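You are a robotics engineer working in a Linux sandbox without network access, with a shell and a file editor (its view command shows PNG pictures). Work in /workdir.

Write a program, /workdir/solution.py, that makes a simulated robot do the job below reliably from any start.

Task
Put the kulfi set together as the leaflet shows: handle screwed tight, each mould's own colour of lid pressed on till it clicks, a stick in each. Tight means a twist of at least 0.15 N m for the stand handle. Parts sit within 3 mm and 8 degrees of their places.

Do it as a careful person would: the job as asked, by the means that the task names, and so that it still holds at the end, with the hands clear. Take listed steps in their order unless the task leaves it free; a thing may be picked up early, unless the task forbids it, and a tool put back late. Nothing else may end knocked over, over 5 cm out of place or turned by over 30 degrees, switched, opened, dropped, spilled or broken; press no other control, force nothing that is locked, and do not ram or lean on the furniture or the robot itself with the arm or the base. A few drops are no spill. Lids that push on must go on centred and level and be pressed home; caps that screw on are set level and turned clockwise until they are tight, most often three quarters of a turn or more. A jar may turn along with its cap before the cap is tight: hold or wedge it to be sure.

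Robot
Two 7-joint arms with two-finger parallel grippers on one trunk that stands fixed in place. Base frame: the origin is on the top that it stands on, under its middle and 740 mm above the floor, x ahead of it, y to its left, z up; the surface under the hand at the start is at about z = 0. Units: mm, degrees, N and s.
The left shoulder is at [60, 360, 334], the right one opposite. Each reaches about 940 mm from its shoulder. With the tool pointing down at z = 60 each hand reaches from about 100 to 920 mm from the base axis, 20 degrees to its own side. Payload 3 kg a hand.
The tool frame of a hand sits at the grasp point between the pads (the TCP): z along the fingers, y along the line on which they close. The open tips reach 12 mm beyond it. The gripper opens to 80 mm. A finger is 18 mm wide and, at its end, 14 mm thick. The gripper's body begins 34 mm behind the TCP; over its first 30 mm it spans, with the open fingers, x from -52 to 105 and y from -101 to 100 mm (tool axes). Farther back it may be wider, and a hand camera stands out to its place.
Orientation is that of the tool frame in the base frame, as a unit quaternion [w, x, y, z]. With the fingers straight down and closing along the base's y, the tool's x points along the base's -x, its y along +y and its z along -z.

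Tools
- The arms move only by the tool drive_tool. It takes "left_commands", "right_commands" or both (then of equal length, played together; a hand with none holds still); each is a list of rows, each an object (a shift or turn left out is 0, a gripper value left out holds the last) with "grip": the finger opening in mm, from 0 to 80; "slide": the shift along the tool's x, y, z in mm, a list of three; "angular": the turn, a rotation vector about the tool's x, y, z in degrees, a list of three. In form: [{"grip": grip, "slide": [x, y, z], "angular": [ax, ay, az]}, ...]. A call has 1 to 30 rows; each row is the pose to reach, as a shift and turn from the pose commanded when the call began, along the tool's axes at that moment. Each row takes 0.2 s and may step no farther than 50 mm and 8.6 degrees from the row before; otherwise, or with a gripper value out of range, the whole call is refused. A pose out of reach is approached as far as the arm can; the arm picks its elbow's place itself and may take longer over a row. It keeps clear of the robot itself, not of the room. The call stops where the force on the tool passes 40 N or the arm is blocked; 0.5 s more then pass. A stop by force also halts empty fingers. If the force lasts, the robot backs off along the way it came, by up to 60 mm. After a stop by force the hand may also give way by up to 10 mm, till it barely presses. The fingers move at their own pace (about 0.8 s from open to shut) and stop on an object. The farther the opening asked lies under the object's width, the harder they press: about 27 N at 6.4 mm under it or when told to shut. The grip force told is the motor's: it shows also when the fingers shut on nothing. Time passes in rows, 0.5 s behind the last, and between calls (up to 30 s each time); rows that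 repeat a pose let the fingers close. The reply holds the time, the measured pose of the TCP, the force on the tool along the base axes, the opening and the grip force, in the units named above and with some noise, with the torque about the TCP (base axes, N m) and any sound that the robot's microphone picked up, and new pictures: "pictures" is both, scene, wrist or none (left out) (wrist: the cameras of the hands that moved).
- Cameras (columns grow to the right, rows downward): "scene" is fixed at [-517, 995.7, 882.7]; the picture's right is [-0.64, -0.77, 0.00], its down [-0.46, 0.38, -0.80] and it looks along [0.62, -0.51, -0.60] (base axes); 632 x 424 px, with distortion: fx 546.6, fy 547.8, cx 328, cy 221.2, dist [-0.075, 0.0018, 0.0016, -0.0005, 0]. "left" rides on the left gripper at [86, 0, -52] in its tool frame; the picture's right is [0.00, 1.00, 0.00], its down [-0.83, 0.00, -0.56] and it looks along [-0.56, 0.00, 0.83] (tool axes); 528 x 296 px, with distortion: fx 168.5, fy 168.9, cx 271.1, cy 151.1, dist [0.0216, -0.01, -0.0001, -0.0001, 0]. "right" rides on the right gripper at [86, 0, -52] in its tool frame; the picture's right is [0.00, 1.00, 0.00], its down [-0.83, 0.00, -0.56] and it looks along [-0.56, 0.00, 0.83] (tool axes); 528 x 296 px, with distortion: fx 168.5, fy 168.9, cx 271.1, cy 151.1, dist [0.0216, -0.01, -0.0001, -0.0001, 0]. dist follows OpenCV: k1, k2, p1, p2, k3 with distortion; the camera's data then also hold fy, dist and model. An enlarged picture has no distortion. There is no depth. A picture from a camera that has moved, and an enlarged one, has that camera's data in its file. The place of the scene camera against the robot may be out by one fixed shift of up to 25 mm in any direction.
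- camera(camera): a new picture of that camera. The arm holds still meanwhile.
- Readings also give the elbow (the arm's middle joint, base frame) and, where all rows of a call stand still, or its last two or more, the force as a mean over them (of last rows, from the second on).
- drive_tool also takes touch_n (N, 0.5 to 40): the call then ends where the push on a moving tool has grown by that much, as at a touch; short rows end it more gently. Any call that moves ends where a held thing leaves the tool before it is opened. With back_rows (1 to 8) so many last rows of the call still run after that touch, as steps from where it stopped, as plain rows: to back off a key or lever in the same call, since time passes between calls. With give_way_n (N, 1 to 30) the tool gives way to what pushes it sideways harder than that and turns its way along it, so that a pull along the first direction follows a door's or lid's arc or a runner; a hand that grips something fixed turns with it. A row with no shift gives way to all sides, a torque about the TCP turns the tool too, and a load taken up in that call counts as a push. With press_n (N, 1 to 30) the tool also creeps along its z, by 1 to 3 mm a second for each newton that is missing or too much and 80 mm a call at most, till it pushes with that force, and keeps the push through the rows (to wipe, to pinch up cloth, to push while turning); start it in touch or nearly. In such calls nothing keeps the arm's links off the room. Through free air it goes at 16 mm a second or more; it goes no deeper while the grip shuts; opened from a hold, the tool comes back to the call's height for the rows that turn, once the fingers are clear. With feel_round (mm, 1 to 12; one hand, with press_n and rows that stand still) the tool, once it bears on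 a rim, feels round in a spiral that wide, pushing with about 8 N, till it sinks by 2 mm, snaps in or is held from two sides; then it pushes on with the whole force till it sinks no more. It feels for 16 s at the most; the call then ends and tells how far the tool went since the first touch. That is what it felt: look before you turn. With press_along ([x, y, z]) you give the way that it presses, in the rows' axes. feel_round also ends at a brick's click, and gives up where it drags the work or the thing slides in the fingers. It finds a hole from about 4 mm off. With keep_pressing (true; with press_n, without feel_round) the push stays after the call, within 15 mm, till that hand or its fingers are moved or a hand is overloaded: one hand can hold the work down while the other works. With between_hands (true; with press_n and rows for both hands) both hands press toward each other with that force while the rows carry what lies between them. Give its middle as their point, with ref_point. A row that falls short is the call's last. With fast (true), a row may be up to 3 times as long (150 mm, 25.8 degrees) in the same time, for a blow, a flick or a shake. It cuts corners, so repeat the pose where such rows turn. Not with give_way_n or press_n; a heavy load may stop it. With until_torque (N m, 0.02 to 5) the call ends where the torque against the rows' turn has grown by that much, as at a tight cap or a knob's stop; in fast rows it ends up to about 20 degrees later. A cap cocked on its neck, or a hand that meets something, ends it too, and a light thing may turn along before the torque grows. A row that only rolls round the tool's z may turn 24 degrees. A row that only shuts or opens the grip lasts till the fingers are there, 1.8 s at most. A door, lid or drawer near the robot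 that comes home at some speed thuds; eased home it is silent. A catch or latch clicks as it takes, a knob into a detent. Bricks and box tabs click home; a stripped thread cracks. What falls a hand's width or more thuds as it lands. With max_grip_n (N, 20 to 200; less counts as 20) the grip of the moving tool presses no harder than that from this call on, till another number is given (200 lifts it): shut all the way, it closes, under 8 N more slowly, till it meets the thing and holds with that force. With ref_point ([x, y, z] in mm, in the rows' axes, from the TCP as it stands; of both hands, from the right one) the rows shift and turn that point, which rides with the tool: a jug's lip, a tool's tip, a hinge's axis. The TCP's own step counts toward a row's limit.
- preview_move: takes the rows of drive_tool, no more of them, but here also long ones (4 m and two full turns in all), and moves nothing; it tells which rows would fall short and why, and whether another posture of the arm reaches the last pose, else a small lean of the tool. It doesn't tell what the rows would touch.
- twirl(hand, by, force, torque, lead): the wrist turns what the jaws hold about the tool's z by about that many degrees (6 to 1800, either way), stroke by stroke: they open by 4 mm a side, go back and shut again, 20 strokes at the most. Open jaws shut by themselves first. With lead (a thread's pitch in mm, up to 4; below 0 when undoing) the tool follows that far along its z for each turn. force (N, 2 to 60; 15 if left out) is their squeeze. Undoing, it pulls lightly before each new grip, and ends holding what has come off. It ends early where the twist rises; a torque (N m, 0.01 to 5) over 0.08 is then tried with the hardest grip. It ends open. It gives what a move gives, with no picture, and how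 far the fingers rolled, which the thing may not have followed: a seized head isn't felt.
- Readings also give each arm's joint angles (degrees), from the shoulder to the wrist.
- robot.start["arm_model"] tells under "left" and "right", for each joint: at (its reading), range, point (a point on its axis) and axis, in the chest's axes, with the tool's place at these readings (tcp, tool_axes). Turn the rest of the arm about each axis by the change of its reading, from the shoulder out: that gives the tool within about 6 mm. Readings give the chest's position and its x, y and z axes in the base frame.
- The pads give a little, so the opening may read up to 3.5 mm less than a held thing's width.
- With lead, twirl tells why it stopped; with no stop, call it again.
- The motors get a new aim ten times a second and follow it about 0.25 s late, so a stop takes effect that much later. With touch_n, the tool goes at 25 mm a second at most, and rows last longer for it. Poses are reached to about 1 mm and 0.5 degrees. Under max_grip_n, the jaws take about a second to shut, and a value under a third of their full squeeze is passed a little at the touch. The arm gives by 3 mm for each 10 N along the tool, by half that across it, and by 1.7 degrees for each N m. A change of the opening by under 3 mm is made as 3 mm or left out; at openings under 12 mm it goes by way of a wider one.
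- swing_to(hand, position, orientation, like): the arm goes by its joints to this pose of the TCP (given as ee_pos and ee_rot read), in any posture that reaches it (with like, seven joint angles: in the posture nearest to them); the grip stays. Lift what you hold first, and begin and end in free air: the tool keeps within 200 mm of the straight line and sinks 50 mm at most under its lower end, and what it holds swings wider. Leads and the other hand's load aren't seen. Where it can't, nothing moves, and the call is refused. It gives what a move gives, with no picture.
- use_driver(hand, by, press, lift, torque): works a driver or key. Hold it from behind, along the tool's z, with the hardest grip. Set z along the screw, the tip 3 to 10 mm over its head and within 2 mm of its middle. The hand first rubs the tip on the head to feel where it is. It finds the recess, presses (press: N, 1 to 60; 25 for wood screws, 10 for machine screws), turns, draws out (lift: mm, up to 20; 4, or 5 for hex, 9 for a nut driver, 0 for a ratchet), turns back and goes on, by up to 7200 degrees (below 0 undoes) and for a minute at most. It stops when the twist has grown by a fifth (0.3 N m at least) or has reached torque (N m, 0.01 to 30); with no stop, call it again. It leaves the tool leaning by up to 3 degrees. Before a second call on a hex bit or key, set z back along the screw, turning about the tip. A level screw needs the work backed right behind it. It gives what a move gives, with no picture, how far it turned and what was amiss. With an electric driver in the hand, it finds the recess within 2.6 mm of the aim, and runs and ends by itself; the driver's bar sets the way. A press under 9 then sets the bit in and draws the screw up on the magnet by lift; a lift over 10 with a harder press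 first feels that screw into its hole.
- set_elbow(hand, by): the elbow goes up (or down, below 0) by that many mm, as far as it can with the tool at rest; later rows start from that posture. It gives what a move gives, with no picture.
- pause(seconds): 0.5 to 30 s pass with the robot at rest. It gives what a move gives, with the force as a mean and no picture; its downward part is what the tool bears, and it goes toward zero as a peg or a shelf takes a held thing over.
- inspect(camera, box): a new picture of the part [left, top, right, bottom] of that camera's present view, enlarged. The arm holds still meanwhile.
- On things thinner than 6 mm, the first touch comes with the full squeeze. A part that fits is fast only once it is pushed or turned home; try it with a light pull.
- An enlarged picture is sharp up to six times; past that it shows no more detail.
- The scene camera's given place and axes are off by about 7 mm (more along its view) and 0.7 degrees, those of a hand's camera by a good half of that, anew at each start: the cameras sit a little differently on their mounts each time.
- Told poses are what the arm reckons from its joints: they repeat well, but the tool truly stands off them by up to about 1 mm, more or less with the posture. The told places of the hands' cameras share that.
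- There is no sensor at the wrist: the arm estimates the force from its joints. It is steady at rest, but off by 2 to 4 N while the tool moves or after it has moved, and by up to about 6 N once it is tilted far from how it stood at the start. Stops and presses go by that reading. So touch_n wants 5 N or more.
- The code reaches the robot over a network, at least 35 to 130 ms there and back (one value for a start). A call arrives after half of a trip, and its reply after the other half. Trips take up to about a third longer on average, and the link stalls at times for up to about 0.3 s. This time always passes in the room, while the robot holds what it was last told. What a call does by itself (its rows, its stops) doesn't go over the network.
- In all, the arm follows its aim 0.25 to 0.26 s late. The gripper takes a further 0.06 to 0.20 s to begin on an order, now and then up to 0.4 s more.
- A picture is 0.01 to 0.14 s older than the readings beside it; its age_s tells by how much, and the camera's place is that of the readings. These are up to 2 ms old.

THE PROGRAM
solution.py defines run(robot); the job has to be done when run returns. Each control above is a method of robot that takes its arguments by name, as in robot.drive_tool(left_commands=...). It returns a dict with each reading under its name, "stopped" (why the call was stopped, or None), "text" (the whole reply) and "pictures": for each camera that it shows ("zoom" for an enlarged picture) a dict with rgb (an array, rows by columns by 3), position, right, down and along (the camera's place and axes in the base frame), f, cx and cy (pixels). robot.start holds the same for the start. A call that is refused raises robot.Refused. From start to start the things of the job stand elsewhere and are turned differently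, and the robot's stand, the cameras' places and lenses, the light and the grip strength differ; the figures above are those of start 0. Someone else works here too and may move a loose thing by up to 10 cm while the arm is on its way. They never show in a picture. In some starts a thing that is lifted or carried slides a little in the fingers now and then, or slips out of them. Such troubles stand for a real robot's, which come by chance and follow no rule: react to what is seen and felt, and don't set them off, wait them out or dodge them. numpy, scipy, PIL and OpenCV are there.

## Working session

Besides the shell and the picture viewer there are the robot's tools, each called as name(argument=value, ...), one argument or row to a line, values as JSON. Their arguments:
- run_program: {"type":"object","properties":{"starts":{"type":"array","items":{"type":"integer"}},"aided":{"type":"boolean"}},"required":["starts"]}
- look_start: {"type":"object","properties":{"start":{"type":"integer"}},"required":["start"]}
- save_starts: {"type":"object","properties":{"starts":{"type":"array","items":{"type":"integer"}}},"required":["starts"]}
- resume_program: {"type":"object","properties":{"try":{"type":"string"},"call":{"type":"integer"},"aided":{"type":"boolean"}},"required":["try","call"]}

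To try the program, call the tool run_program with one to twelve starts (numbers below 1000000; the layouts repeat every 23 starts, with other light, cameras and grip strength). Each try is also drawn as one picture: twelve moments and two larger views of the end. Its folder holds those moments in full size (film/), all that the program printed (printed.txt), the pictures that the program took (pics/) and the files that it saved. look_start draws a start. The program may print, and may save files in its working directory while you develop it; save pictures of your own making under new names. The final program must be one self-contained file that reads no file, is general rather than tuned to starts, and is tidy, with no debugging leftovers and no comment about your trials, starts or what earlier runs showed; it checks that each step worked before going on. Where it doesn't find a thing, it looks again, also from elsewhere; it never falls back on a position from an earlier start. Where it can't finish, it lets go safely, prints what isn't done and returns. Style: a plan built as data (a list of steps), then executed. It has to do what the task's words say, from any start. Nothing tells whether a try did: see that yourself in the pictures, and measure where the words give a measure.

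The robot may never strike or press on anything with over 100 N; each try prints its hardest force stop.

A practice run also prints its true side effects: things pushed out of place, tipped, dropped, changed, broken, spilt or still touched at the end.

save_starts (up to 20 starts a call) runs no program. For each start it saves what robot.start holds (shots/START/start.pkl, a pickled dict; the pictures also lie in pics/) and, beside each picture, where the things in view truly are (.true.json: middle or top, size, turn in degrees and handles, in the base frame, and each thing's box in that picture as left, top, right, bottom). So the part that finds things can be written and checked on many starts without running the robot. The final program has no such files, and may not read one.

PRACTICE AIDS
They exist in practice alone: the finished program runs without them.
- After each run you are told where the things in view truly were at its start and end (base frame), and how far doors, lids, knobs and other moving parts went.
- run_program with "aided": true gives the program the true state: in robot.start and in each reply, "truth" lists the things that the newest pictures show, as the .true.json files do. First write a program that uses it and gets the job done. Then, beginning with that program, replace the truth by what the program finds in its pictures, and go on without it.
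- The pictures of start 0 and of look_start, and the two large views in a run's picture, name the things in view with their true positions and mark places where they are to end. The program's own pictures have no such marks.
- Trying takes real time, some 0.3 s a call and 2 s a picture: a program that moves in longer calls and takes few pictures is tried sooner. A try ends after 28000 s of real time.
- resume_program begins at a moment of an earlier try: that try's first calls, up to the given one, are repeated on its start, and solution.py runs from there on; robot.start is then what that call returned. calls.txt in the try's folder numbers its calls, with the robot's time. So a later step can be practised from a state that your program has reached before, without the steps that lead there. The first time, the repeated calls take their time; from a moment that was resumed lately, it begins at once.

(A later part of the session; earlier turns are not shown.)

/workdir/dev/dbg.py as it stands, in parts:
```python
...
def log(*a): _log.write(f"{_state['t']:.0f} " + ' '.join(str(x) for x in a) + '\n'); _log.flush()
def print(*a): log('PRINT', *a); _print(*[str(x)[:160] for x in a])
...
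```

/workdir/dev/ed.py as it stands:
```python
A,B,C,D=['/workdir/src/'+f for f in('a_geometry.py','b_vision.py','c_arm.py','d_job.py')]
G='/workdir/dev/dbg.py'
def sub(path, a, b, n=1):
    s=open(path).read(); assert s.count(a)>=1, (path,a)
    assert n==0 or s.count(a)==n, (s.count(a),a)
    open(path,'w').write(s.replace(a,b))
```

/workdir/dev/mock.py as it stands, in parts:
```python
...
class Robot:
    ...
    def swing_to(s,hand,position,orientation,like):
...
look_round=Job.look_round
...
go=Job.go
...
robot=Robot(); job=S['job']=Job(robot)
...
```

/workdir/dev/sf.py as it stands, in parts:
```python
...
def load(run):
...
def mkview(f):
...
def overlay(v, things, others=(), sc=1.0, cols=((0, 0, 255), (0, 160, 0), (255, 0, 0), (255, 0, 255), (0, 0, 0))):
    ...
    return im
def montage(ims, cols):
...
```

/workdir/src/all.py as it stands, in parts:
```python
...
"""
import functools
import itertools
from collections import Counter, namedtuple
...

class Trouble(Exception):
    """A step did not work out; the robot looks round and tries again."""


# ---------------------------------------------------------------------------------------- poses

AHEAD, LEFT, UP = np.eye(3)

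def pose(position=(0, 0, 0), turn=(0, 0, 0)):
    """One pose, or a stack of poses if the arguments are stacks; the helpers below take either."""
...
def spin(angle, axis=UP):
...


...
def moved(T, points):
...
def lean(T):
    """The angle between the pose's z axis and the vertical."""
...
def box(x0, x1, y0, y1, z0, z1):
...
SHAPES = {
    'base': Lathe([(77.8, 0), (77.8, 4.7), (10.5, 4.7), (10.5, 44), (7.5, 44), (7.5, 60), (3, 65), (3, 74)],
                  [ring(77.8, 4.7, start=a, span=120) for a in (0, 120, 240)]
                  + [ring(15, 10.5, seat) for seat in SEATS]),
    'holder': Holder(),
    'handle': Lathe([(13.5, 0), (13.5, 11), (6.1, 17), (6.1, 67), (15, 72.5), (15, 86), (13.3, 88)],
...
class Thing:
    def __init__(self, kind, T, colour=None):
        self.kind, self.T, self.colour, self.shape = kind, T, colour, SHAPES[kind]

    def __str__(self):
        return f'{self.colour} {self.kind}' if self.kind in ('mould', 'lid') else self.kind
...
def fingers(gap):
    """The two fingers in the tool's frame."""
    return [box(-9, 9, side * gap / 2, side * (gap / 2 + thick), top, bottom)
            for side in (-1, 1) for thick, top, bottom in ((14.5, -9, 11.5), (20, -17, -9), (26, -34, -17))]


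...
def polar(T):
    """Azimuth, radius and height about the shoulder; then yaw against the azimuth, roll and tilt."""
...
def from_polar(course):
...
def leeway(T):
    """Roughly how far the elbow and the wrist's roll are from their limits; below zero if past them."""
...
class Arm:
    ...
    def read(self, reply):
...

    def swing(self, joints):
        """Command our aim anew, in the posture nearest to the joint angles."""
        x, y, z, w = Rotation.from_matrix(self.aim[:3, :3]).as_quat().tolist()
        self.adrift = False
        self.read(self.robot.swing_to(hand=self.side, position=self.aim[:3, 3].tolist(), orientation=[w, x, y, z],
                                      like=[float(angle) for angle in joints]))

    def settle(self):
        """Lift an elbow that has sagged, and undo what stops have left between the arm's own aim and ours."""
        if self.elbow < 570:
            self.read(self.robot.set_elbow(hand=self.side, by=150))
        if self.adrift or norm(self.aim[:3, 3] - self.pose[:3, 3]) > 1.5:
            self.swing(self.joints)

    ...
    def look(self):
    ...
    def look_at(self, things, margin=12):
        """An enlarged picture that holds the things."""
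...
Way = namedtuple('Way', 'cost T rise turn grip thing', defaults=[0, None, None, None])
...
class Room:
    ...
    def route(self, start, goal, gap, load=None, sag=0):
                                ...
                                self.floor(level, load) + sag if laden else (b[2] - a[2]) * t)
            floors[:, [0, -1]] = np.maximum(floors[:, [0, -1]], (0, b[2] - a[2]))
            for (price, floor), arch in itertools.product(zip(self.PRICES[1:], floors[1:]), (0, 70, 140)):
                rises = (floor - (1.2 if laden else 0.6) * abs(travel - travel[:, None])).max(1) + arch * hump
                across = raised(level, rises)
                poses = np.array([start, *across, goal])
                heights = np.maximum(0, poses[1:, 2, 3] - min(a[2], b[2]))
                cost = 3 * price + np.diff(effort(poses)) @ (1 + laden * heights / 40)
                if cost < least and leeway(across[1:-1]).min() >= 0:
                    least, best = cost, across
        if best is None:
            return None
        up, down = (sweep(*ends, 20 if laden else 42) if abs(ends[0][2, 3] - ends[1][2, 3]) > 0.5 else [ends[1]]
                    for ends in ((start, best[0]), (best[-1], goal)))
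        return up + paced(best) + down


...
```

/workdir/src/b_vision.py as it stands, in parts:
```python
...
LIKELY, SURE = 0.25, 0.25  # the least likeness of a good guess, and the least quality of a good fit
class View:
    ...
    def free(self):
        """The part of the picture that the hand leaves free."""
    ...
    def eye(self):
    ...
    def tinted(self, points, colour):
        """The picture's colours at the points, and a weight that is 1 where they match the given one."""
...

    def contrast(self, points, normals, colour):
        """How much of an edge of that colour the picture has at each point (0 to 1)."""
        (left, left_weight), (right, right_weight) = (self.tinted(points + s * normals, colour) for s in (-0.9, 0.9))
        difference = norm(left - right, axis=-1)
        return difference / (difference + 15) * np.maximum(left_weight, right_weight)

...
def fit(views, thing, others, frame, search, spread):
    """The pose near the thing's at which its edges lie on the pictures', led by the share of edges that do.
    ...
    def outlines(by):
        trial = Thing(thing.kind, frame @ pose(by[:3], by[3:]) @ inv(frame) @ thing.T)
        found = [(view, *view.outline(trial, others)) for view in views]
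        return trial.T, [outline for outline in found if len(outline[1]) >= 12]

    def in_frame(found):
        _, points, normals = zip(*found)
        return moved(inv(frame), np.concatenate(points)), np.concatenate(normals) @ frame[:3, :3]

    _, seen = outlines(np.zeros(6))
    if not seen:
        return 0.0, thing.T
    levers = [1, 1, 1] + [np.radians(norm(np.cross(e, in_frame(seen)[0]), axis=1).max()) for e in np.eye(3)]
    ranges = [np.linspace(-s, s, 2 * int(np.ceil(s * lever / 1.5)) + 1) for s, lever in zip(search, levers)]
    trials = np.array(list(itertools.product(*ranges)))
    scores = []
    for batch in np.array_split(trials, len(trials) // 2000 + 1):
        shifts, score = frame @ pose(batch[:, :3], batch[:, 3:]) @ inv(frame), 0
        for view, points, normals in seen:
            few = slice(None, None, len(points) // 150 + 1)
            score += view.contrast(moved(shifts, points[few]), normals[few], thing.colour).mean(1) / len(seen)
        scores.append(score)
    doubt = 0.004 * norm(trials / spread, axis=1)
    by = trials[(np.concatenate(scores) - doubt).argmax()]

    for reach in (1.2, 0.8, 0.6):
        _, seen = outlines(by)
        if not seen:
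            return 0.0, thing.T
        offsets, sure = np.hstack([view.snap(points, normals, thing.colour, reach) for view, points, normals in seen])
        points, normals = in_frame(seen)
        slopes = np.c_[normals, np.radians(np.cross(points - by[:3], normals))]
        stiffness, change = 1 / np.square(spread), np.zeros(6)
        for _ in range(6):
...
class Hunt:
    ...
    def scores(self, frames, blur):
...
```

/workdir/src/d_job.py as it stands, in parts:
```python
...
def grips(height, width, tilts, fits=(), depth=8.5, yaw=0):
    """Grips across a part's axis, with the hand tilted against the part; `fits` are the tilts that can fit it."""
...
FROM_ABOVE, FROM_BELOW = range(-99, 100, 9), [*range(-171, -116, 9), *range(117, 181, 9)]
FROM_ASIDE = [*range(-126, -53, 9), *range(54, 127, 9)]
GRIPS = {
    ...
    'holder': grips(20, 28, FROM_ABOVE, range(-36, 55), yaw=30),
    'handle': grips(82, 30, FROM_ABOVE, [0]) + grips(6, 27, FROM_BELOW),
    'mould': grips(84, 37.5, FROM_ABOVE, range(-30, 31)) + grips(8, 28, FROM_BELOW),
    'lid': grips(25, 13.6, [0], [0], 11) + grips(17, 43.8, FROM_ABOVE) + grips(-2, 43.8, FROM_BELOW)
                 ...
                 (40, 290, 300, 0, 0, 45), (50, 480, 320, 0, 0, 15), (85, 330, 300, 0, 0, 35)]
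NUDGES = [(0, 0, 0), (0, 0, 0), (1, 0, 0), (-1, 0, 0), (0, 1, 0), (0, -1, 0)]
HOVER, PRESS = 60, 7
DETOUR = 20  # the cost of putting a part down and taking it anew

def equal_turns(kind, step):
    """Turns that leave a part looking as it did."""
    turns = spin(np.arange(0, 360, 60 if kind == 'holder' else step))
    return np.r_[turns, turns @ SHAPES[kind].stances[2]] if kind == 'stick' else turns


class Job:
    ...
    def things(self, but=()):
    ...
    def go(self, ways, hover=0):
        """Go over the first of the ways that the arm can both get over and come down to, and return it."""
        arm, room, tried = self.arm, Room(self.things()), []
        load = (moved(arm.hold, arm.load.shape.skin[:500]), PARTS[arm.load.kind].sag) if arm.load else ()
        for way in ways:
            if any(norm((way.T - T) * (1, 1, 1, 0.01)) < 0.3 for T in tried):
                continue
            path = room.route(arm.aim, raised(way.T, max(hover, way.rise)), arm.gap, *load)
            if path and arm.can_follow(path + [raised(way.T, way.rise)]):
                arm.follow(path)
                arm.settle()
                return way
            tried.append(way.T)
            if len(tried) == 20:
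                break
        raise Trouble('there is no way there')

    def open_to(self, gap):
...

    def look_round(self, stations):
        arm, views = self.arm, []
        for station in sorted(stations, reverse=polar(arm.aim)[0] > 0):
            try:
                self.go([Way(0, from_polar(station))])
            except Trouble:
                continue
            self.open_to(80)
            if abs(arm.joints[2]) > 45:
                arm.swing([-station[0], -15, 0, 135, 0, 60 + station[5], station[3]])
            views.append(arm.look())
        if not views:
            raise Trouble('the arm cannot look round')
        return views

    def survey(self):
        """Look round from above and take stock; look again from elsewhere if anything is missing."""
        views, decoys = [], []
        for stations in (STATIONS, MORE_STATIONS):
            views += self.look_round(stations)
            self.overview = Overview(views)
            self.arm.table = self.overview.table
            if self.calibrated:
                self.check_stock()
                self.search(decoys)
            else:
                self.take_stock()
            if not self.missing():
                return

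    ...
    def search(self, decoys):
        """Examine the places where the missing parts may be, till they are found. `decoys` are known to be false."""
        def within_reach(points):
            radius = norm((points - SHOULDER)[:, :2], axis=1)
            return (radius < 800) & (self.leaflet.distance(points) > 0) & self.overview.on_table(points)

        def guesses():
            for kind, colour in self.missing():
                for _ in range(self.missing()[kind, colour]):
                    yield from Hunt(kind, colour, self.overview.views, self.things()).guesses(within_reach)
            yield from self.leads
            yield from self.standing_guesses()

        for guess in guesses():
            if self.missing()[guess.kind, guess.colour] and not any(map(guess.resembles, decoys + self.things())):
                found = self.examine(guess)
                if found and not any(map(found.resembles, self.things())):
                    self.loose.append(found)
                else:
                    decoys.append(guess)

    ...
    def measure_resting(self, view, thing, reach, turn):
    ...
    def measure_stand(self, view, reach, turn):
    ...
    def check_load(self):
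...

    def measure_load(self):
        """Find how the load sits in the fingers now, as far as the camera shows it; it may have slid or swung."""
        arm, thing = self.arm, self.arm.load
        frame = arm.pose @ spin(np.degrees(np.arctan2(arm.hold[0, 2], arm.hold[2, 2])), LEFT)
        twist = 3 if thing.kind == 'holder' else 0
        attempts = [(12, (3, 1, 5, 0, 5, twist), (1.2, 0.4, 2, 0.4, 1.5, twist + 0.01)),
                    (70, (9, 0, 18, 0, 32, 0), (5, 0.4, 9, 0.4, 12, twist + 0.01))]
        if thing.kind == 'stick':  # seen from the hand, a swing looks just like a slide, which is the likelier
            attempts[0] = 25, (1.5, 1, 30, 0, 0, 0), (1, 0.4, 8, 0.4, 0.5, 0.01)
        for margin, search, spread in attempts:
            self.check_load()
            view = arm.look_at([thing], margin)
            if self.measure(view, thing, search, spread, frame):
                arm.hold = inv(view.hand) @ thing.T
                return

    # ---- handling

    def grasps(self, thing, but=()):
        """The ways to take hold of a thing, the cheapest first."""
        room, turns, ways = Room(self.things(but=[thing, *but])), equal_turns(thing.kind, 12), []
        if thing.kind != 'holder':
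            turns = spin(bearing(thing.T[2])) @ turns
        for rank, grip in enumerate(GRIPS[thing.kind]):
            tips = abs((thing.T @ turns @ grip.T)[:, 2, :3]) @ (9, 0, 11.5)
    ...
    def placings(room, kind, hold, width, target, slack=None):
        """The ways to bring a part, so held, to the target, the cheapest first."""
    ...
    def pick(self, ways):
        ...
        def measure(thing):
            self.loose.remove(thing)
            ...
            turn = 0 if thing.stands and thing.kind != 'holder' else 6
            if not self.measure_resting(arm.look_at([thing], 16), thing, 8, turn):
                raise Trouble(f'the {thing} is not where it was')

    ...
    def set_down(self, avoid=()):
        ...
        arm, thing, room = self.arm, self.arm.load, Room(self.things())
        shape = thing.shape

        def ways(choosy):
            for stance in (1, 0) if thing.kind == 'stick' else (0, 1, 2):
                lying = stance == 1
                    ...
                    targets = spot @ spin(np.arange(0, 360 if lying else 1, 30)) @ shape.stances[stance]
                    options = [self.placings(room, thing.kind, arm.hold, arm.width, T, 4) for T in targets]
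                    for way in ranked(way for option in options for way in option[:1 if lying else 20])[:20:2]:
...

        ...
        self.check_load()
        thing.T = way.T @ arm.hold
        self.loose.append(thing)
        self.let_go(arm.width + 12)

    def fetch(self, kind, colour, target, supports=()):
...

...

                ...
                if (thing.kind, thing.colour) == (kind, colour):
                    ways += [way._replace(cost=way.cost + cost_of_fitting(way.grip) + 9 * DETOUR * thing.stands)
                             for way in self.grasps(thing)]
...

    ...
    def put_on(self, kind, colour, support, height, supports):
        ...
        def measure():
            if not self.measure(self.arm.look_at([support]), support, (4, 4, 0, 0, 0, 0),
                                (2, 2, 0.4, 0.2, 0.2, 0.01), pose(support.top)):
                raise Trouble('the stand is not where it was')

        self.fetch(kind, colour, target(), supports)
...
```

View /tmp/a.png

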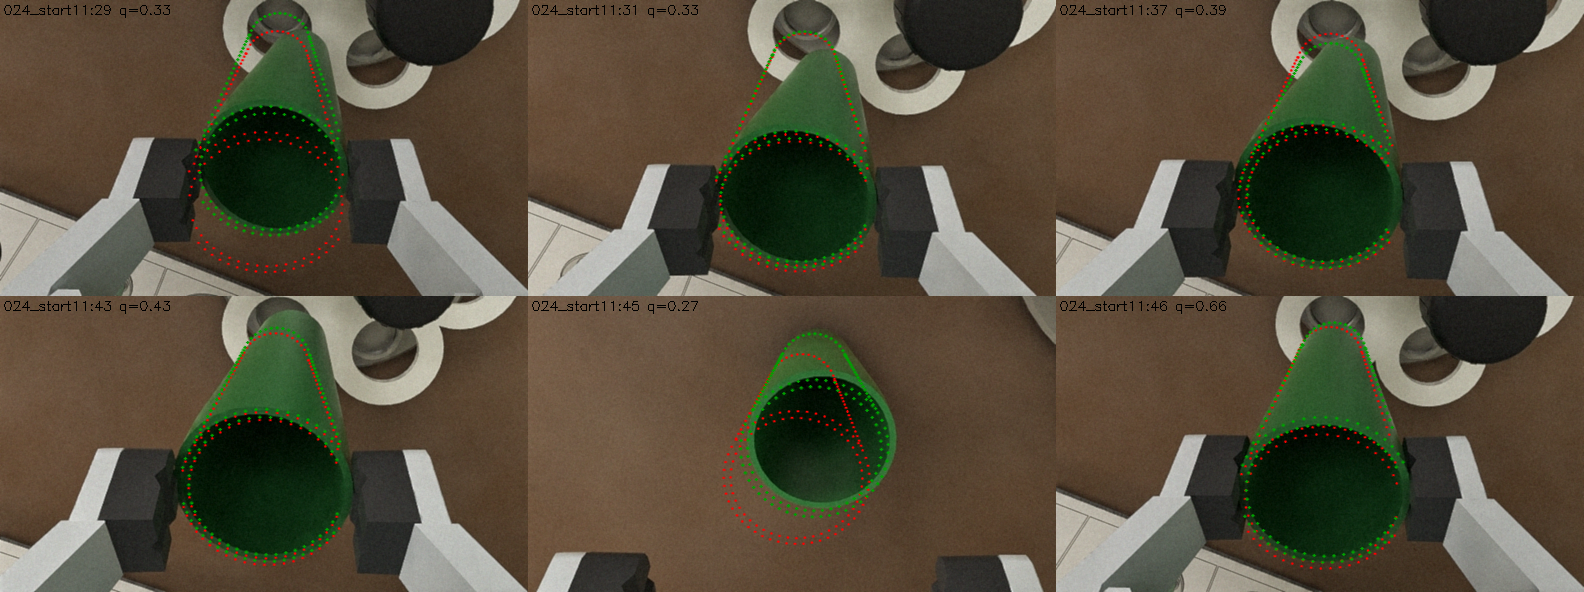

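```bash
cd /workdir && cp -r src /tmp/src_before_ctx && cat > /tmp/e.py <<'EOF'
import sys; sys.path.insert(0,'/workdir/dev')
from ed import *
sub(A,"""    return [box(-9, 9, side * gap / 2, side * (gap / 2 + thick), top, bottom)
            for side in (-1, 1) for thick, top, bottom in ((14.5, -9, 11.5), (20, -17, -9), (26, -34, -17))]""",
"""    return [box(-9, 9, side * (gap / 2 + inner), side * (gap / 2 + outer), top, bottom) for side in (-1, 1)
            for inner, outer, top, bottom in ((0, 14.5, -10, 11.5), (6, 20, -17, -10), (10, 26, -34, -17))]""")
sub(B,"""    def contrast(self, points, normals, colour):
        \"\"\"How much of an edge of that colour the picture has at each point (0 to 1).\"\"\"
        (left, left_weight), (right, right_weight) = (self.tinted(points + s * normals, colour) for s in (-0.9, 0.9))""",
"""    def contrast(self, points, normals, colour, reach):
        \"\"\"How much of an edge of that colour the picture has within reach of each point (0 to 1).\"\"\"
        (left, left_weight), (right, right_weight) = (self.tinted(points + s * normals, colour) for s in (-reach, reach))""")
s=open(B).read()
a=s.index("    _, seen = outlines(np.zeros(6))"); b=s.index("    for reach in (1.2, 0.8, 0.6):")
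s=s[:a]+'''    def scores(trials, step):
        shifts, score = frame @ pose(trials[:, :3], trials[:, 3:]) @ inv(frame), 0
        for view, points, normals in seen:
            few = slice(None, None, len(points) // 150 + 1)
            score += view.contrast(moved(shifts, points[few]), normals[few], thing.colour, 0.6 * step).mean(1)
        return score / len(seen) - 0.004 * norm(trials / spread, axis=1)

    _, seen = outlines(np.zeros(6))
    if not seen:
        return 0.0, thing.T
    levers = np.r_[1, 1, 1, [np.radians(norm(np.cross(e, in_frame(seen)[0]), axis=1).max()) for e in np.eye(3)]]
    steps = [1.5]
    while np.prod(counts := 2 * np.ceil(search * levers / steps[0]).astype(int) + 1) > 12000:
        steps.insert(0, 1.4 * steps[0])
    trials = np.array(list(itertools.product(*(np.linspace(-s, s, count) for s, count in zip(search, counts)))))
    around = np.array(list(itertools.product(*((-1, 0, 1) if s else (0,) for s in search)))) / levers
    for step in steps:
        trials = trials if step == steps[0] else (trials[:, None] + 0.6 * step * around).reshape(-1, 6)
        trials = trials[np.argsort(-scores(trials, step))[:16]]
    by = trials[0]

'''+s[b:]
open(B,'w').write(s)
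EOF
python3 /tmp/e.py && dev/build && cat > dev/held.py <<'EOF'
"""held.py run... : near and wide fits of held things on recorded pictures"""
import sys, re; sys.path.insert(0,'/workdir/dev')
from sf import *
for run in sys.argv[1:]:
    D=load(run); L=open(f'/workdir/runs/{run}/log.txt').read()
    for k,f in enumerate(D['fits']):
        kind,T,colour=f['thing']; v=mkview(f['views'][0])
        if norm(f['frame'][:3,3]-v.hand[:3,3])>0.5 or len(f['views'])>1: continue
        m=re.search(rf'fit{k} .*err \[([^]]*)\] tilt (\d+)',L); c=SHAPES[kind].bounds.mean(0)
        true=moved(f['after'],c)-np.array(m.group(1).split(),float) if m else np.nan*c
        th=Thing(kind,T,colour); others=[Thing(a,b) for a,b in f['others']]; tw=3*(kind=='holder')
        near=((1.5,1,30,0,0,0),(1,0.4,8,0.4,0.5,0.01)) if kind=='stick' else ((3,1,5,0,5,tw),(1.2,0.4,2,0.8,1.5,tw+.01))
        wide=((9,1.5,18,12,32,0),(5,0.6,9,5,12,tw+.01))
        t0=time.time(); q1,T1=fit([v],th,others,f['frame'],*near); q2,T2=fit([v],th,others,f['frame'],*wide); dt=time.time()-t0
        q3,T3=fit([v],Thing(kind,T2,colour),others,f['frame'],*near)
        e=lambda T: f"{norm(moved(T,c)-true):4.1f} {lean(T):3.0f}"
        print(run[4:],k,kind,f"old {f['q']:.2f} {e(f['after'])} | near {q1:.2f} {e(T1)} | wide {q2:.2f} {e(T2)} | again {q3:.2f} {e(T3)} | true {m and m.group(2)} {dt:.1f}s")
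EOF
python3 dev/held.py 024_start11 024_start14
```

```text
1609 src/all.py
start11 8 holder old 0.88  1.1   0 | near 0.88  1.1   0 | wide 0.88  1.2   0 | again 0.88  1.2   0 | true 0 1.4s
start11 33 mould old 0.39  4.7   1 | near 0.37  4.6   1 | wide 0.70  0.4   8 | again 0.69  0.4   8 | true 8 0.8s
start11 35 mould old 0.42  2.8   3 | near 0.42  2.7   3 | wide 0.69  1.0   8 | again 0.69  0.9   8 | true 7 1.0s
start11 50 mould old 0.51  0.9   0 | near 0.51  0.9   0 | wide 0.66  0.2   1 | again 0.66  0.2   1 | true 1 0.8s
start14 8 holder old 0.92  1.8   1 | near 0.93  1.8   1 | wide 0.93  1.7   1 | again 0.92  1.7   1 | true 1 1.3s
start14 16 handle old 0.87  1.0   0 | near 0.87  1.0   0 | wide 0.86  1.1   0 | again 0.86  1.1   0 | true 0 0.9s
start14 31 mould old 0.73  1.0   0 | near 0.73  1.1   0 | wide 0.73  1.1   0 | again 0.73  1.1   0 | true 0 1.0s
start14 45 mould old 0.62  1.7   0 | near 0.62  1.7   0 | wide 0.62  1.7   0 | again 0.62  1.7   0 | true 0 1.0s
start14 53 lid old 0.82  nan   2 | near 0.82  nan   2 | wide 0.47  nan  26 | again 0.44  nan  27 | true None 0.5s
start14 59 lid old 0.64  nan   2 | near 0.64  nan   2 | wide 0.76  nan   2 | again 0.74  nan   2 | true None 0.5s
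start14 62 lid old 0.80  1.4   1 | near 0.80  1.4   1 | wide 0.43  8.7  24 | again 0.46  9.2  24 | true 0 0.5s
start14 93 stick old 0.58  0.8   0 | near 0.46  3.7   1 | wide 0.41 24.8  39 | again 0.32 46.7  39 | true 0 0.5s
start14 97 stick old 0.76  0.6   1 | near 0.60  1.8   0 | wide 0.33 14.4  23 | again 0.50 25.9  23 | true 0 0.5s
start14 109 stick old 0.73  2.3   0 | near 0.58  1.2   1 | wide 0.41 27.4  19 | again 0.54 44.9  19 | true 0 0.5s
```

```bash
cd /workdir && sed -i 's/>0.5 or len/>2.5 or len/' dev/held.py && cat >> dev/held.py <<'EOF'
        if f'{run[4:]}:{k}' in SHOW: ims.append(overlay(v,[Thing(kind,T2),Thing(kind,T1)],others,1.5))
if ims: cv2.imwrite('/tmp/a.png',montage(ims,2))
EOF
sed -i 's/^for run in sys.argv\[1:\]:/import os; SHOW=os.environ.get("SHOW","").split(","); ims=[]\nfor run in sys.argv[1:]:/' dev/held.py && SHOW=start14:93,start14:71,start14:53,start14:109 python3 dev/held.py 024_start14 | cut -c1-130
```

```text
start14 8 holder old 0.92  1.8   1 | near 0.93  1.8   1 | wide 0.93  1.7   1 | again 0.92  1.7   1 | true 1 1.4s
start14 14 handle old 0.86  1.8   0 | near 0.86  1.8   0 | wide 0.82  2.1   2 | again 0.72  2.3   2 | true 0 0.2s
start14 16 handle old 0.87  1.0   0 | near 0.87  1.0   0 | wide 0.86  1.1   0 | again 0.86  1.1   0 | true 0 0.9s
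start14 27 mould old 0.79  1.7   0 | near 0.79  1.7   0 | wide 0.78  1.8   0 | again 0.80  1.8   0 | true 0 1.0s
start14 31 mould old 0.73  1.0   0 | near 0.73  1.1   0 | wide 0.73  1.1   0 | again 0.73  1.1   0 | true 0 1.0s
start14 35 mould old 0.59  1.8   0 | near 0.60  1.8   0 | wide 0.54  1.8   0 | again 0.61  1.8   0 | true 0 0.9s
start14 39 mould old 0.83  1.7   0 | near 0.83  1.7   0 | wide 0.43 13.6  14 | again 0.34 13.6  14 | true 0 0.9s
start14 43 mould old 0.91  1.0   0 | near 0.91  1.0   0 | wide 0.81 11.2  15 | again 0.86 10.9  14 | true 0 0.4s
start14 45 mould old 0.62  1.7   0 | near 0.62  1.7   0 | wide 0.62  1.7   0 | again 0.62  1.7   0 | true 0 0.7s
start14 49 mould old 0.63  1.6   1 | near 0.63  1.6   1 | wide 0.24 22.4  21 | again 0.23 24.3  20 | true 1 0.8s
start14 53 lid old 0.82  nan   2 | near 0.82  nan   2 | wide 0.47  nan  26 | again 0.44  nan  27 | true None 0.4s
start14 56 lid old 0.66  nan   0 | near 0.66  nan   1 | wide 0.66  nan   1 | again 0.66  nan   1 | true None 0.4s
start14 59 lid old 0.64  nan   2 | near 0.64  nan   2 | wide 0.76  nan   2 | again 0.74  nan   2 | true None 0.4s
start14 62 lid old 0.80  1.4   1 | near 0.80  1.4   1 | wide 0.43  8.7  24 | again 0.46  9.2  24 | true 0 0.4s
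start14 65 lid old 0.65  nan   1 | near 0.65  nan   1 | wide 0.62  nan   3 | again 0.62  nan   3 | true None 0.4s
start14 68 lid old 0.60  nan   0 | near 0.61  nan   0 | wide 0.62  nan   1 | again 0.61  nan   1 | true None 0.4s
start14 71 stick old 0.20  1.1   0 | near 0.14  1.3   0 | wide 0.21  3.5   2 | again 0.21  3.5   2 | true 0 0.4s
start14 72 stick old 0.32 11.5   6 | near 0.18  1.5   0 | wide 0.22 33.3  22 | again 0.22 33.0  22 | true 0 0.4s
start14 74 stick old 0.28 11.3   0 | near 0.21 11.6   0 | wide 0.09 30.8  34 | again 0.09 31.7  34 | true 6 0.3s
start14 76 stick old 0.25 22.4   0 | near 0.25 22.3   0 | wide 0.25 36.0  24 | again 0.21 42.4  24 | true 9 0.3s
start14 78 stick old 0.32  nan   0 | near 0.32  nan   0 | wide 0.19  nan   4 | again 0.19  nan   4 | true None 0.3s
start14 80 stick old 0.26  nan   0 | near 0.26  nan   0 | wide 0.31  nan  19 | again 0.32  nan  19 | true None 0.3s
start14 82 stick old 0.33  nan   0 | near 0.33  nan   0 | wide 0.33  nan  15 | again 0.30  nan  15 | true None 0.5s
start14 89 stick old 0.55  1.1 180 | near 0.53  1.1 180 | wide 0.31 14.2 158 | again 0.36 28.4 158 | true 0 0.3s
start14 93 stick old 0.58  0.8   0 | near 0.46  3.7   1 | wide 0.41 24.8  39 | again 0.32 46.7  39 | true 0 0.4s
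start14 97 stick old 0.76  0.6   1 | near 0.60  1.8   0 | wide 0.33 14.4  23 | again 0.50 25.9  23 | true 0 0.4s
start14 101 stick old 0.46  3.2   1 | near 0.40  1.8   0 | wide 0.22  5.8  31 | again 0.23  6.0  31 | true 0 0.4s
start14 105 stick old 0.75  2.5   1 | near 0.60  0.8   1 | wide 0.42 32.8  26 | again 0.44 42.3  25 | true 0 0.4s
start14 109 stick old 0.73  2.3   0 | near 0.58  1.2   1 | wide 0.41 27.4  19 | again 0.54 44.9  19 | true 0 0.4s
```

View /tmp/a.png

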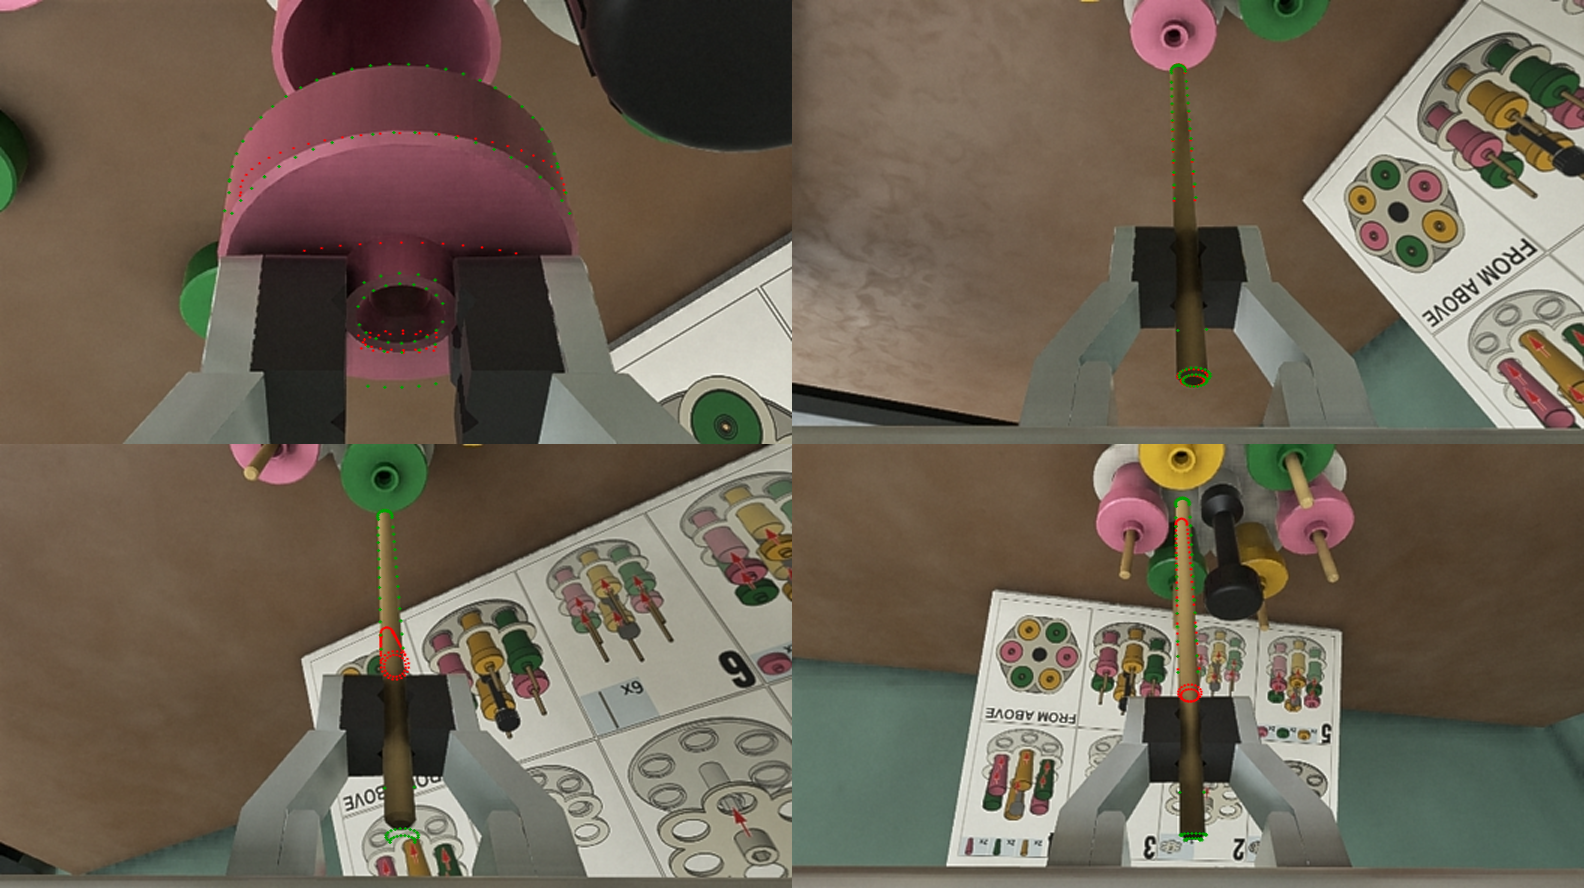

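```bash
cd /workdir && cp /tmp/src_before_ctx/a_geometry.py /tmp/src_before_ctx/b_vision.py src/ && dev/build && python3 - <<'EOF'
s=open('dev/held.py').read()
s=s.replace("wide=((9,1.5,18,12,32,0),(5,0.6,9,5,12,tw+.01))","wide=((9,0,18,0,24,0),(5,0.4,9,2,12,tw+.01)); roll=((1.5,1.5,1.5,12,6,0),(2,1,2,5,5,tw+.01))")
s=s.replace("f['frame'],*wide); dt","f['frame'],*wide); q2,T2=fit([v],Thing(kind,T2,colour),others,f['frame'],*roll); dt")
s=s.replace("kind,T,colour=f['thing']; v","kind,T,colour=f['thing']\n        if kind in os.environ.get('SKIP','').split(','): continue\n        v")
open('dev/held.py','w').write(s)
EOF
SKIP=stick,holder python3 dev/held.py 024_start11 024_start14 024_start9 024_start0| cut -c1-130 | awk '{ if ($10<0.55 || $16>$11+1.5 || $21>$11+1.5) print }'
```

```text
1604 src/all.py
start11 29 mould old 0.33  7.5   3 | near 0.32  7.3   3 | wide 0.46  6.4   6 | again 0.45  6.1   6 | true 7 1.0s
start11 31 mould old 0.33  6.4   1 | near 0.33  6.4   1 | wide 0.44  6.2   8 | again 0.44  5.8   7 | true 8 1.1s
start11 33 mould old 0.39  4.7   1 | near 0.37  4.6   1 | wide 0.43  6.2   8 | again 0.45  6.0   8 | true 8 1.1s
start11 35 mould old 0.42  2.8   3 | near 0.42  2.7   3 | wide 0.55  3.0   8 | again 0.62  1.8   7 | true 7 1.0s
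start11 37 mould old 0.39  5.6   3 | near 0.39  5.0   3 | wide 0.66  1.3   6 | again 0.72  0.4   6 | true 6 1.1s
start11 39 mould old 0.44  8.2   3 | near 0.43  7.9   3 | wide 0.65  0.7   5 | again 0.74  0.8   6 | true 6 1.1s
start11 41 mould old 0.41  9.3   3 | near 0.41  9.2   3 | wide 0.76  0.4   7 | again 0.76  0.3   7 | true 8 1.1s
start11 43 mould old 0.43  8.6   2 | near 0.44  8.3   3 | wide 0.75  0.5   7 | again 0.75  0.5   7 | true 7 1.0s
start11 50 mould old 0.51  0.9   0 | near 0.51  0.9   0 | wide 0.66  0.2   1 | again 0.67  0.2   1 | true 1 0.9s
start14 49 mould old 0.63  1.6   1 | near 0.63  1.6   1 | wide 0.41  8.0   5 | again 0.42  7.7   5 | true 1 0.9s
start14 53 lid old 0.82  nan   2 | near 0.82  nan   2 | wide 0.72  nan   2 | again 0.73  nan   2 | true None 0.4s
start14 56 lid old 0.66  nan   0 | near 0.66  nan   1 | wide 0.67  nan   1 | again 0.66  nan   1 | true None 0.3s
start14 59 lid old 0.64  nan   2 | near 0.64  nan   2 | wide 0.67  nan   1 | again 0.69  nan   1 | true None 0.4s
start14 65 lid old 0.65  nan   1 | near 0.65  nan   1 | wide 0.63  nan   3 | again 0.61  nan   3 | true None 0.4s
start14 68 lid old 0.60  nan   0 | near 0.61  nan   0 | wide 0.62  nan   1 | again 0.61  nan   1 | true None 0.4s
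start9 16 handle old 0.69  1.7   0 | near 0.69  1.7   0 | wide 0.63 10.2  13 | again 0.78  9.2  11 | true 1 0.2s
start9 43 mould old 0.83  0.5   0 | near 0.83  0.6   0 | wide 0.77 12.7  18 | again 0.76 12.7  18 | true 1 0.4s
start9 75 lid old 0.63  nan   1 | near 0.69  nan   1 | wide 0.76  nan   3 | again 0.76  nan   3 | true None 0.3s
start9 81 lid old 0.67  nan   2 | near 0.67  nan   2 | wide 0.73  nan   2 | again 0.73  nan   3 | true None 0.3s
start9 94 lid old 0.67  nan   1 | near 0.67  nan   1 | wide 0.74  nan   2 | again 0.74  nan   2 | true None 0.3s
start9 97 lid old 0.50  nan   1 | near 0.49  nan   1 | wide 0.58  nan   5 | again 0.58  nan   5 | true None 0.3s
start9 99 lid old 0.78  nan   2 | near 0.75  nan   2 | wide 0.58  nan   5 | again 0.58  nan   5 | true None 0.3s
start0 55 lid old 0.81  nan   1 | near 0.70  nan   1 | wide 0.78  nan   2 | again 0.81  nan   2 | true None 0.3s
start0 58 lid old 0.58  nan   1 | near 0.58  nan   1 | wide 0.56  nan   1 | again 0.59  nan   1 | true None 0.3s
start0 61 lid old 0.83  nan   2 | near 0.85  nan   2 | wide 0.67  nan   2 | again 0.70  nan   2 | true None 0.3s
start0 67 lid old 0.65  nan   2 | near 0.69  nan   2 | wide 0.70  nan   3 | again 0.70  nan   3 | true None 0.3s
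start0 70 lid old 0.50  nan   1 | near 0.51  nan   1 | wide 0.67  nan   3 | again 0.68  nan   3 | true None 0.4s
```

```bash
cd /workdir && cat > /tmp/t.py <<'EOF'
import sys, re; sys.path.insert(0,'/workdir/dev')
from sf import *
run='024_start11'; D=load(run); L=open(f'/workdir/runs/{run}/log.txt').read()
near=((3,1,5,0,5,0),(1.2,0.4,2,0.8,1.5,.01))
cfgs={'A':[((9,0,18,0,24,0),(5,0.4,9,2,12,.01)),((3,1.5,3,12,9,0),(2,1,2,5,5,.01))],
      'B':[((6,0,12,9,9,0),(4,1,7,5,6,.01))],
      'C':[((4.5,0,15,0,18,0),(4,0.4,9,2,9,.01)),((3,0,3,10,9,0),(2,1,2,5,5,.01))]}
for k in range(29,44,2):
    f=D['fits'][k]; kind,T,colour=f['thing']; v=mkview(f['views'][0])
    m=re.search(rf'fit{k} .*err \[([^]]*)\] tilt (\d+)',L); c=SHAPES[kind].bounds.mean(0); true=moved(f['after'],c)-np.array(m.group(1).split(),float)
    others=[Thing(a,b) for a,b in f['others']]; out=''
    for name,st in cfgs.items():
        T1=T; t0=time.time()
        for s in st+[near]: q,T1=fit([v],Thing(kind,T1,colour),others,f['frame'],*s)
        out+=f' | {name} {q:.2f} {norm(moved(T1,c)-true):4.1f} {time.time()-t0:.1f}s'
    print(k,out)
EOF
python3 /tmp/t.py
```

```text
29  | A 0.57  4.1 2.1s | B 0.71  0.7 1.5s | C 0.71  0.7 0.8s
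31  | A 0.70  0.2 2.2s | B 0.70  0.2 1.9s | C 0.47  6.7 0.7s
33  | A 0.69  0.4 2.1s | B 0.70  0.4 1.8s | C 0.42  5.1 0.7s
35  | A 0.68  0.9 1.9s | B 0.68  0.9 1.9s | C 0.44  4.1 0.7s
37  | A 0.71  0.4 2.1s | B 0.50  2.8 2.1s | C 0.49  4.7 0.7s
39  | A 0.74  0.8 1.9s | B 0.50  0.8 2.0s | C 0.75  0.7 0.6s
41  | A 0.76  0.3 2.0s | B 0.77  0.3 2.4s | C 0.63  1.9 0.7s
43  | A 0.75  0.5 2.1s | B 0.75  0.5 2.4s | C 0.65  2.3 0.8s
```

```bash
cd /workdir && cat > /tmp/e.py <<'EOF'
import sys; sys.path.insert(0,'/workdir/dev')
from ed import *
sub(A,'''class Trouble(Exception):
    """A step did not work out; the robot looks round and tries again."""
''','''class Trouble(Exception):
    """A step did not work out; the robot looks round and tries again."""


class NoWay(Trouble):
    """The arm cannot get to where it is wanted, and has not moved."""
''')
sub(A,'''        self.kind, self.T, self.colour, self.shape = kind, T, colour, SHAPES[kind]
''','''        self.kind, self.T, self.colour, self.shape = kind, T, colour, SHAPES[kind]
        self.stray = False  # whether it has left the place where it was laid out
''')
sub(C,"if cost < least and leeway(across[1:-1]).min() >= 0:","if cost < least and leeway(across[1:-1]).min() >= min(0, 1.2 * leeway(start)):")
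sub(C,'''    def swing(self, joints):
        """Command our aim anew, in the posture nearest to the joint angles."""
        x, y, z, w = Rotation.from_matrix(self.aim[:3, :3]).as_quat().tolist()
        self.adrift = False
        self.read(self.robot.swing_to(hand=self.side, position=self.aim[:3, 3].tolist(), orientation=[w, x, y, z],
                                      like=[float(angle) for angle in joints]))
''','''    def swing(self, goal, joints):
        """Go by the joints, into the posture nearest to these angles."""
        x, y, z, w = Rotation.from_matrix(goal[:3, :3]).as_quat().tolist()
        stopped = self.read(self.robot.swing_to(hand=self.side, position=goal[:3, 3].tolist(), orientation=[w, x, y, z],
                                                like=[float(angle) for angle in joints]))
        self.aim, self.adrift = self.pose if stopped else goal, bool(stopped)
''')
sub(C,"self.swing(self.joints)","self.swing(self.aim, self.joints)")
sub(D,"raise Trouble('there is no way there')","raise NoWay('there is no way there')")
s=open(D).read()
a=s.index("    def look_round(self, stations):"); b=s.index("    def survey(self):")
s=s[:a]+'''    def look_round(self, stations):
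        """Wide pictures from the stations. A twisted posture is undone there; an arm that is stuck swings free."""
        arm, views = self.arm, []
        for station in sorted(stations, reverse=polar(arm.aim)[0] > 0):
            with contextlib.suppress(NoWay):
                self.go([Way(0, from_polar(station))])
                self.open_to(80)
                if abs(arm.joints[2]) > 45:
                    arm.swing(arm.aim, posture(station))
                views.append(arm.look())
        if not views:
            nearest = min(stations, key=lambda station: norm((from_polar(station) - arm.aim)[:3, 3]))
            arm.swing(from_polar(nearest), posture(nearest))
            raise Trouble('the arm could not look round')
        return views

'''+s[b:]
a=s.index("    def measure_load(self):"); b=s.index("    # ---- handling")
s=s[:a]+'''    def measure_load(self):
        """Find how the load sits in the fingers now, as far as the camera shows it; it may have slid or swung."""
        arm, thing = self.arm, self.arm.load
        frame = arm.pose @ spin(np.degrees(np.arctan2(arm.hold[0, 2], arm.hold[2, 2])), LEFT)

        def refit(*searches):
            trial = Thing(thing.kind, thing.T, thing.colour)
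            for margin, search, spread in searches:
                self.check_load()
                quality, trial.T = fit([arm.look_at([trial], margin)], trial, self.things(), frame, search, spread)
            return quality, trial.T

        best = refit(SLID if thing.kind == 'stick' else TWISTED if thing.kind == 'holder' else SHIFTED)
        if best[0] < 0.55 and thing.kind != 'stick':
            other = refit(SWUNG, ROLLED, SHIFTED)
            best = other if other[0] > best[0] + 0.1 else best
        if best[0] > 0.6 * SURE:
            thing.T, arm.hold = best[1], inv(arm.pose) @ best[1]

'''+s[b:]
open(D,'w').write(s)
sub(A,"import functools\n","import contextlib\nimport functools\n")
sub(D,'''NUDGES = [''','''# How a load may have moved in the fingers: the picture's margin, then the search and the spread of its fit.
SHIFTED = 12, (3, 1, 5, 0, 5, 0), (1.2, 0.4, 2, 0.6, 1.5, 0.01)
TWISTED = 12, (3, 1, 5, 0, 5, 3), (1.2, 0.4, 2, 0.4, 1.5, 3)
SLID = 25, (1.5, 1, 30, 0, 0, 0), (1, 0.4, 8, 0.4, 0.5, 0.01)
SWUNG = 60, (9, 0, 18, 0, 28, 0), (5, 0.4, 9, 2, 12, 0.01)
ROLLED = 25, (3, 1.5, 3, 12, 9, 0), (2, 1, 2, 5, 5, 0.01)
NUDGES = [''')
sub(D,'''def equal_turns(kind, step):''','''def posture(station):
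    """Joint angles near those of the arm at ease at a station."""
    return [-station[0], -15, 0, 135, 0, 60 + station[5], station[3]]


def equal_turns(kind, step):''')
sub(D,'''FROM_ASIDE = [*range(-126, -53, 9), *range(54, 127, 9)]''','''FROM_ASIDE, ACROSS = [*range(-126, -53, 9), *range(54, 127, 9)], (-108, -90, -72, 72, 90, 108)''')
sub(D,"""grips(82, 30, FROM_ABOVE, [0]) + grips(6, 27, FROM_BELOW),""","""grips(82, 30, FROM_ABOVE, [0]) + grips(6, 27, FROM_BELOW) + grips(42, 12.2, ACROSS),""")
sub(D,"""grips(84, 37.5, FROM_ABOVE, range(-30, 31)) + grips(8, 28, FROM_BELOW),""","""grips(80, 37.5, FROM_ABOVE, range(-30, 31)) + grips(8, 28, FROM_BELOW)
    + grips(50, 34, ACROSS) + grips(20, 30, ACROSS),""")
sub(D,'''                                (2, 2, 0.4, 0.2, 0.2, 0.01), pose(support.top)):
                raise Trouble('the stand is not where it was')
''','''                                (2, 2, 0.4, 0.2, 0.2, 0.01), pose(support.top)):
                self.measure_stand(self.arm.look_at([self.stand['holder']]), 6, 3)
''')
sub(D,'''                if found and not any(map(found.resembles, self.things())):
                    self.loose.append(found)''','''                if found and not any(map(found.resembles, self.things())):
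                    found.stray = True
                    self.loose.append(found)''')
sub(D,'''        thing.T = way.T @ arm.hold
        self.loose.append(thing)''','''        thing.T, thing.stray = way.T @ arm.hold, True
        self.loose.append(thing)''')
sub(D,"9 * DETOUR * thing.stands)","9 * DETOUR * (not thing.stray))")
sub(D,"self.placings(room, thing.kind, arm.hold, arm.width, T, 4) for T in targets]","self.placings(room, thing.kind, arm.hold, arm.width, T, slack) for T in targets]")
sub(D,"        shape = thing.shape\n\n        def ways(choosy):","        shape, slack = thing.shape, 16 if thing.kind == 'stick' else 4\n\n        def ways(choosy):")
sub(D,"if not self.measure_resting(arm.look_at([thing], 16), thing, 8, turn):","if not self.measure_resting(arm.look_at([thing], 20), thing, 12, turn):")
EOF
python3 /tmp/e.py && dev/build && OMP_NUM_THREADS=1 python3 dev/mock.py 5 1 v 2>&1 | awk '/stray/ || /press a/{p=1} /stand a/{p=0} p' | head -70 | cut -c1-150
```

```text
1627 src/all.py
  stray pink lid [540.  15.  22.] 1 -18 r=591 clear 49
  stray yellow lid [278. 239.  10.] 2 118 r=249 clear 35
  stray yellow lid [375. -78.  22.] 1 -89 r=540 clear 73
  stray yellow mould [336.   7.  16.] 1 145 r=448 clear 35
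  stray yellow mould [233. 110.  16.] 1 -90 r=304 clear 6
  stray stick [265. 288.   3.] 1 -7 r=217 clear 19
  stray stick [468. 390.   3.] 1 -30 r=410 clear 53
  stray stick [176. 413.   3.] 1 -53 r=127 clear 26
  stray handle [211. 556.  14.] 1 -114 r=247 clear 70
start the handle on its stud
    go [ 54. 284.  14.  12.   0.  37.] cost 248.1 rise 2.1 2 t=140
    go [  69.  308.   17. -114.    0.   37.] cost 6.6 rise 0.0 None t=158
   set down handle [141. 675.  14.] 89
    go [  81.  346.   15. -125.   -0.  -26.] cost 46.3 rise 0.0 1 t=170
    go [ 81. 402.  82.  30.   0.  63.] cost 5.7 rise 0.0 None t=188
   set down handle [123. 756.  44.] 0
    go [ 81. 401.  82.  -6.  -0.  -0.] cost 0.8 rise 0.0 0 t=199
    go [-17. 376. 153.  53.   0.   0.] cost 0.8 rise 0.0 None t=215
screw the handle tight
    go [-17. 376. 151.  68.   0.  -0.] cost 0.0 rise 0.0 None t=241
    go [-17. 376. 151.  68.   0.  -0.] cost 0.0 rise 0.0 None t=264
    go [-17. 376. 150.  68.   0.  -0.] cost 0.0 rise 0.0 None t=287
    go [-17. 376. 150.  68.   0.  -0.] cost 0.0 rise 0.0 None t=310
    go [-17. 376. 149.  68.   0.  -0.] cost 0.0 rise 0.0 None t=333
    go [-17. 376. 148.  68.   0.  -0.] cost 0.0 rise 0.0 None t=356
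    go [-17. 376. 148.  68.   0.  -0.] cost 0.0 rise 0.0 None t=374
    go [-17. 376. 148.  68.   0.  -0.] cost 0.0 rise 0.0 None t=386
press a pink lid on mould 1
    go [ -46.  312.   25. -110.    0.   -0.] cost 189.3 rise 0.0 0 t=609
    go [-22. 418. 107.  -8.   0.   0.] cost 4.0 rise 0.0 None t=625
press a green lid on mould 2
    go [-43. 501.  25. -17.   0.  -0.] cost 184.1 rise 0.0 0 t=638
    go [-15. 430. 107.  -9.   0.  -0.] cost 4.0 rise 0.0 None t=651
press a yellow lid on mould 3
    go [-55. 546.  22. -34.  -0.  54.] cost 225.9 rise 0.9 1 t=665
    go [-54. 452.  24.   0.   0.  54.] cost 4.6 rise 0.0 None t=681
   set down yellow lid [321.   0.  22.] 90
    go [-54. 452.  22.   0.  -0.  54.] cost 45.7 rise 0.9 1 t=691
    go [-52. 450.  24.   0.   0.  54.] cost 4.6 rise 0.0 None t=704
   set down yellow lid [330.   9.  22.] 90
    go [-52. 450.  22.   0.  -0.  54.] cost 45.7 rise 0.9 1 t=714
    go [-52. 450.  24.   0.  -0.  54.] cost 4.6 rise 0.0 None t=727
   set down yellow lid [330.   9.  22.] 90
    go [-52. 450.  22.   0.  -0.  54.] cost 45.7 rise 0.9 1 t=737
    go [-52. 450.  24.   0.  -0.  54.] cost 4.6 rise 0.0 None t=751
   set down yellow lid [330.   9.  22.] 90
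    go [-52. 450.  22.   0.  -0.  54.] cost 45.7 rise 0.9 1 t=761
    go [-52. 450.  24.   0.  -0.  54.] cost 4.6 rise 0.0 None t=774
   set down yellow lid [330.   9.  22.] 90
    go [-52. 450.  22.   0.  -0.  54.] cost 45.7 rise 0.9 1 t=784
    go [-52. 450.  24.   0.  -0.  54.] cost 4.6 rise 0.0 None t=798
   set down yellow lid [330.   9.  22.] 90
TROUBLE press a yellow lid on mould 3 the yellow lid cannot be brought to its place
press a pink lid on mould 4
    go [ -35.  598.   22. -163.  -12.  -27.] cost 232.3 rise 1.8 1 t=815
    go [-43. 522.  25. -91.   0. -27.] cost 3.3 rise 0.0 None t=831
   set down pink lid [438.  -0.  22.] 90
    go [-43. 522.  22. -91.   0. -27.] cost 44.5 rise 0.0 1 t=841
    go [-43. 522.  23. -91.   0. -27.] cost 3.3 rise 0.0 None t=854
   set down pink lid [438.   0.  22.] 90
    go [-43. 522.  22. -91.   0. -27.] cost 44.5 rise 0.0 1 t=864
    go [-43. 522.  23. -91.   0. -27.] cost 3.3 rise 0.0 None t=878
   set down pink lid [438.  -0.  22.] 90
    go [-43. 522.  22. -91.   0. -27.] cost 44.5 rise 0.0 1 t=888
    go [-43. 522.  23. -91.   0. -27.] cost 3.3 rise 0.0 None t=901
   set down pink lid [438.  -0.  22.] 90
    go [-43. 522.  22. -91.   0. -27.] cost 44.5 rise 0.0 1 t=911
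    go [-43. 522.  23. -91.   0. -27.] cost 3.3 rise 0.0 None t=924
   set down pink lid [438.  -0.  22.] 90
    go [-43. 522.  22. -91.   0. -27.] cost 44.5 rise 0.0 1 t=934
```

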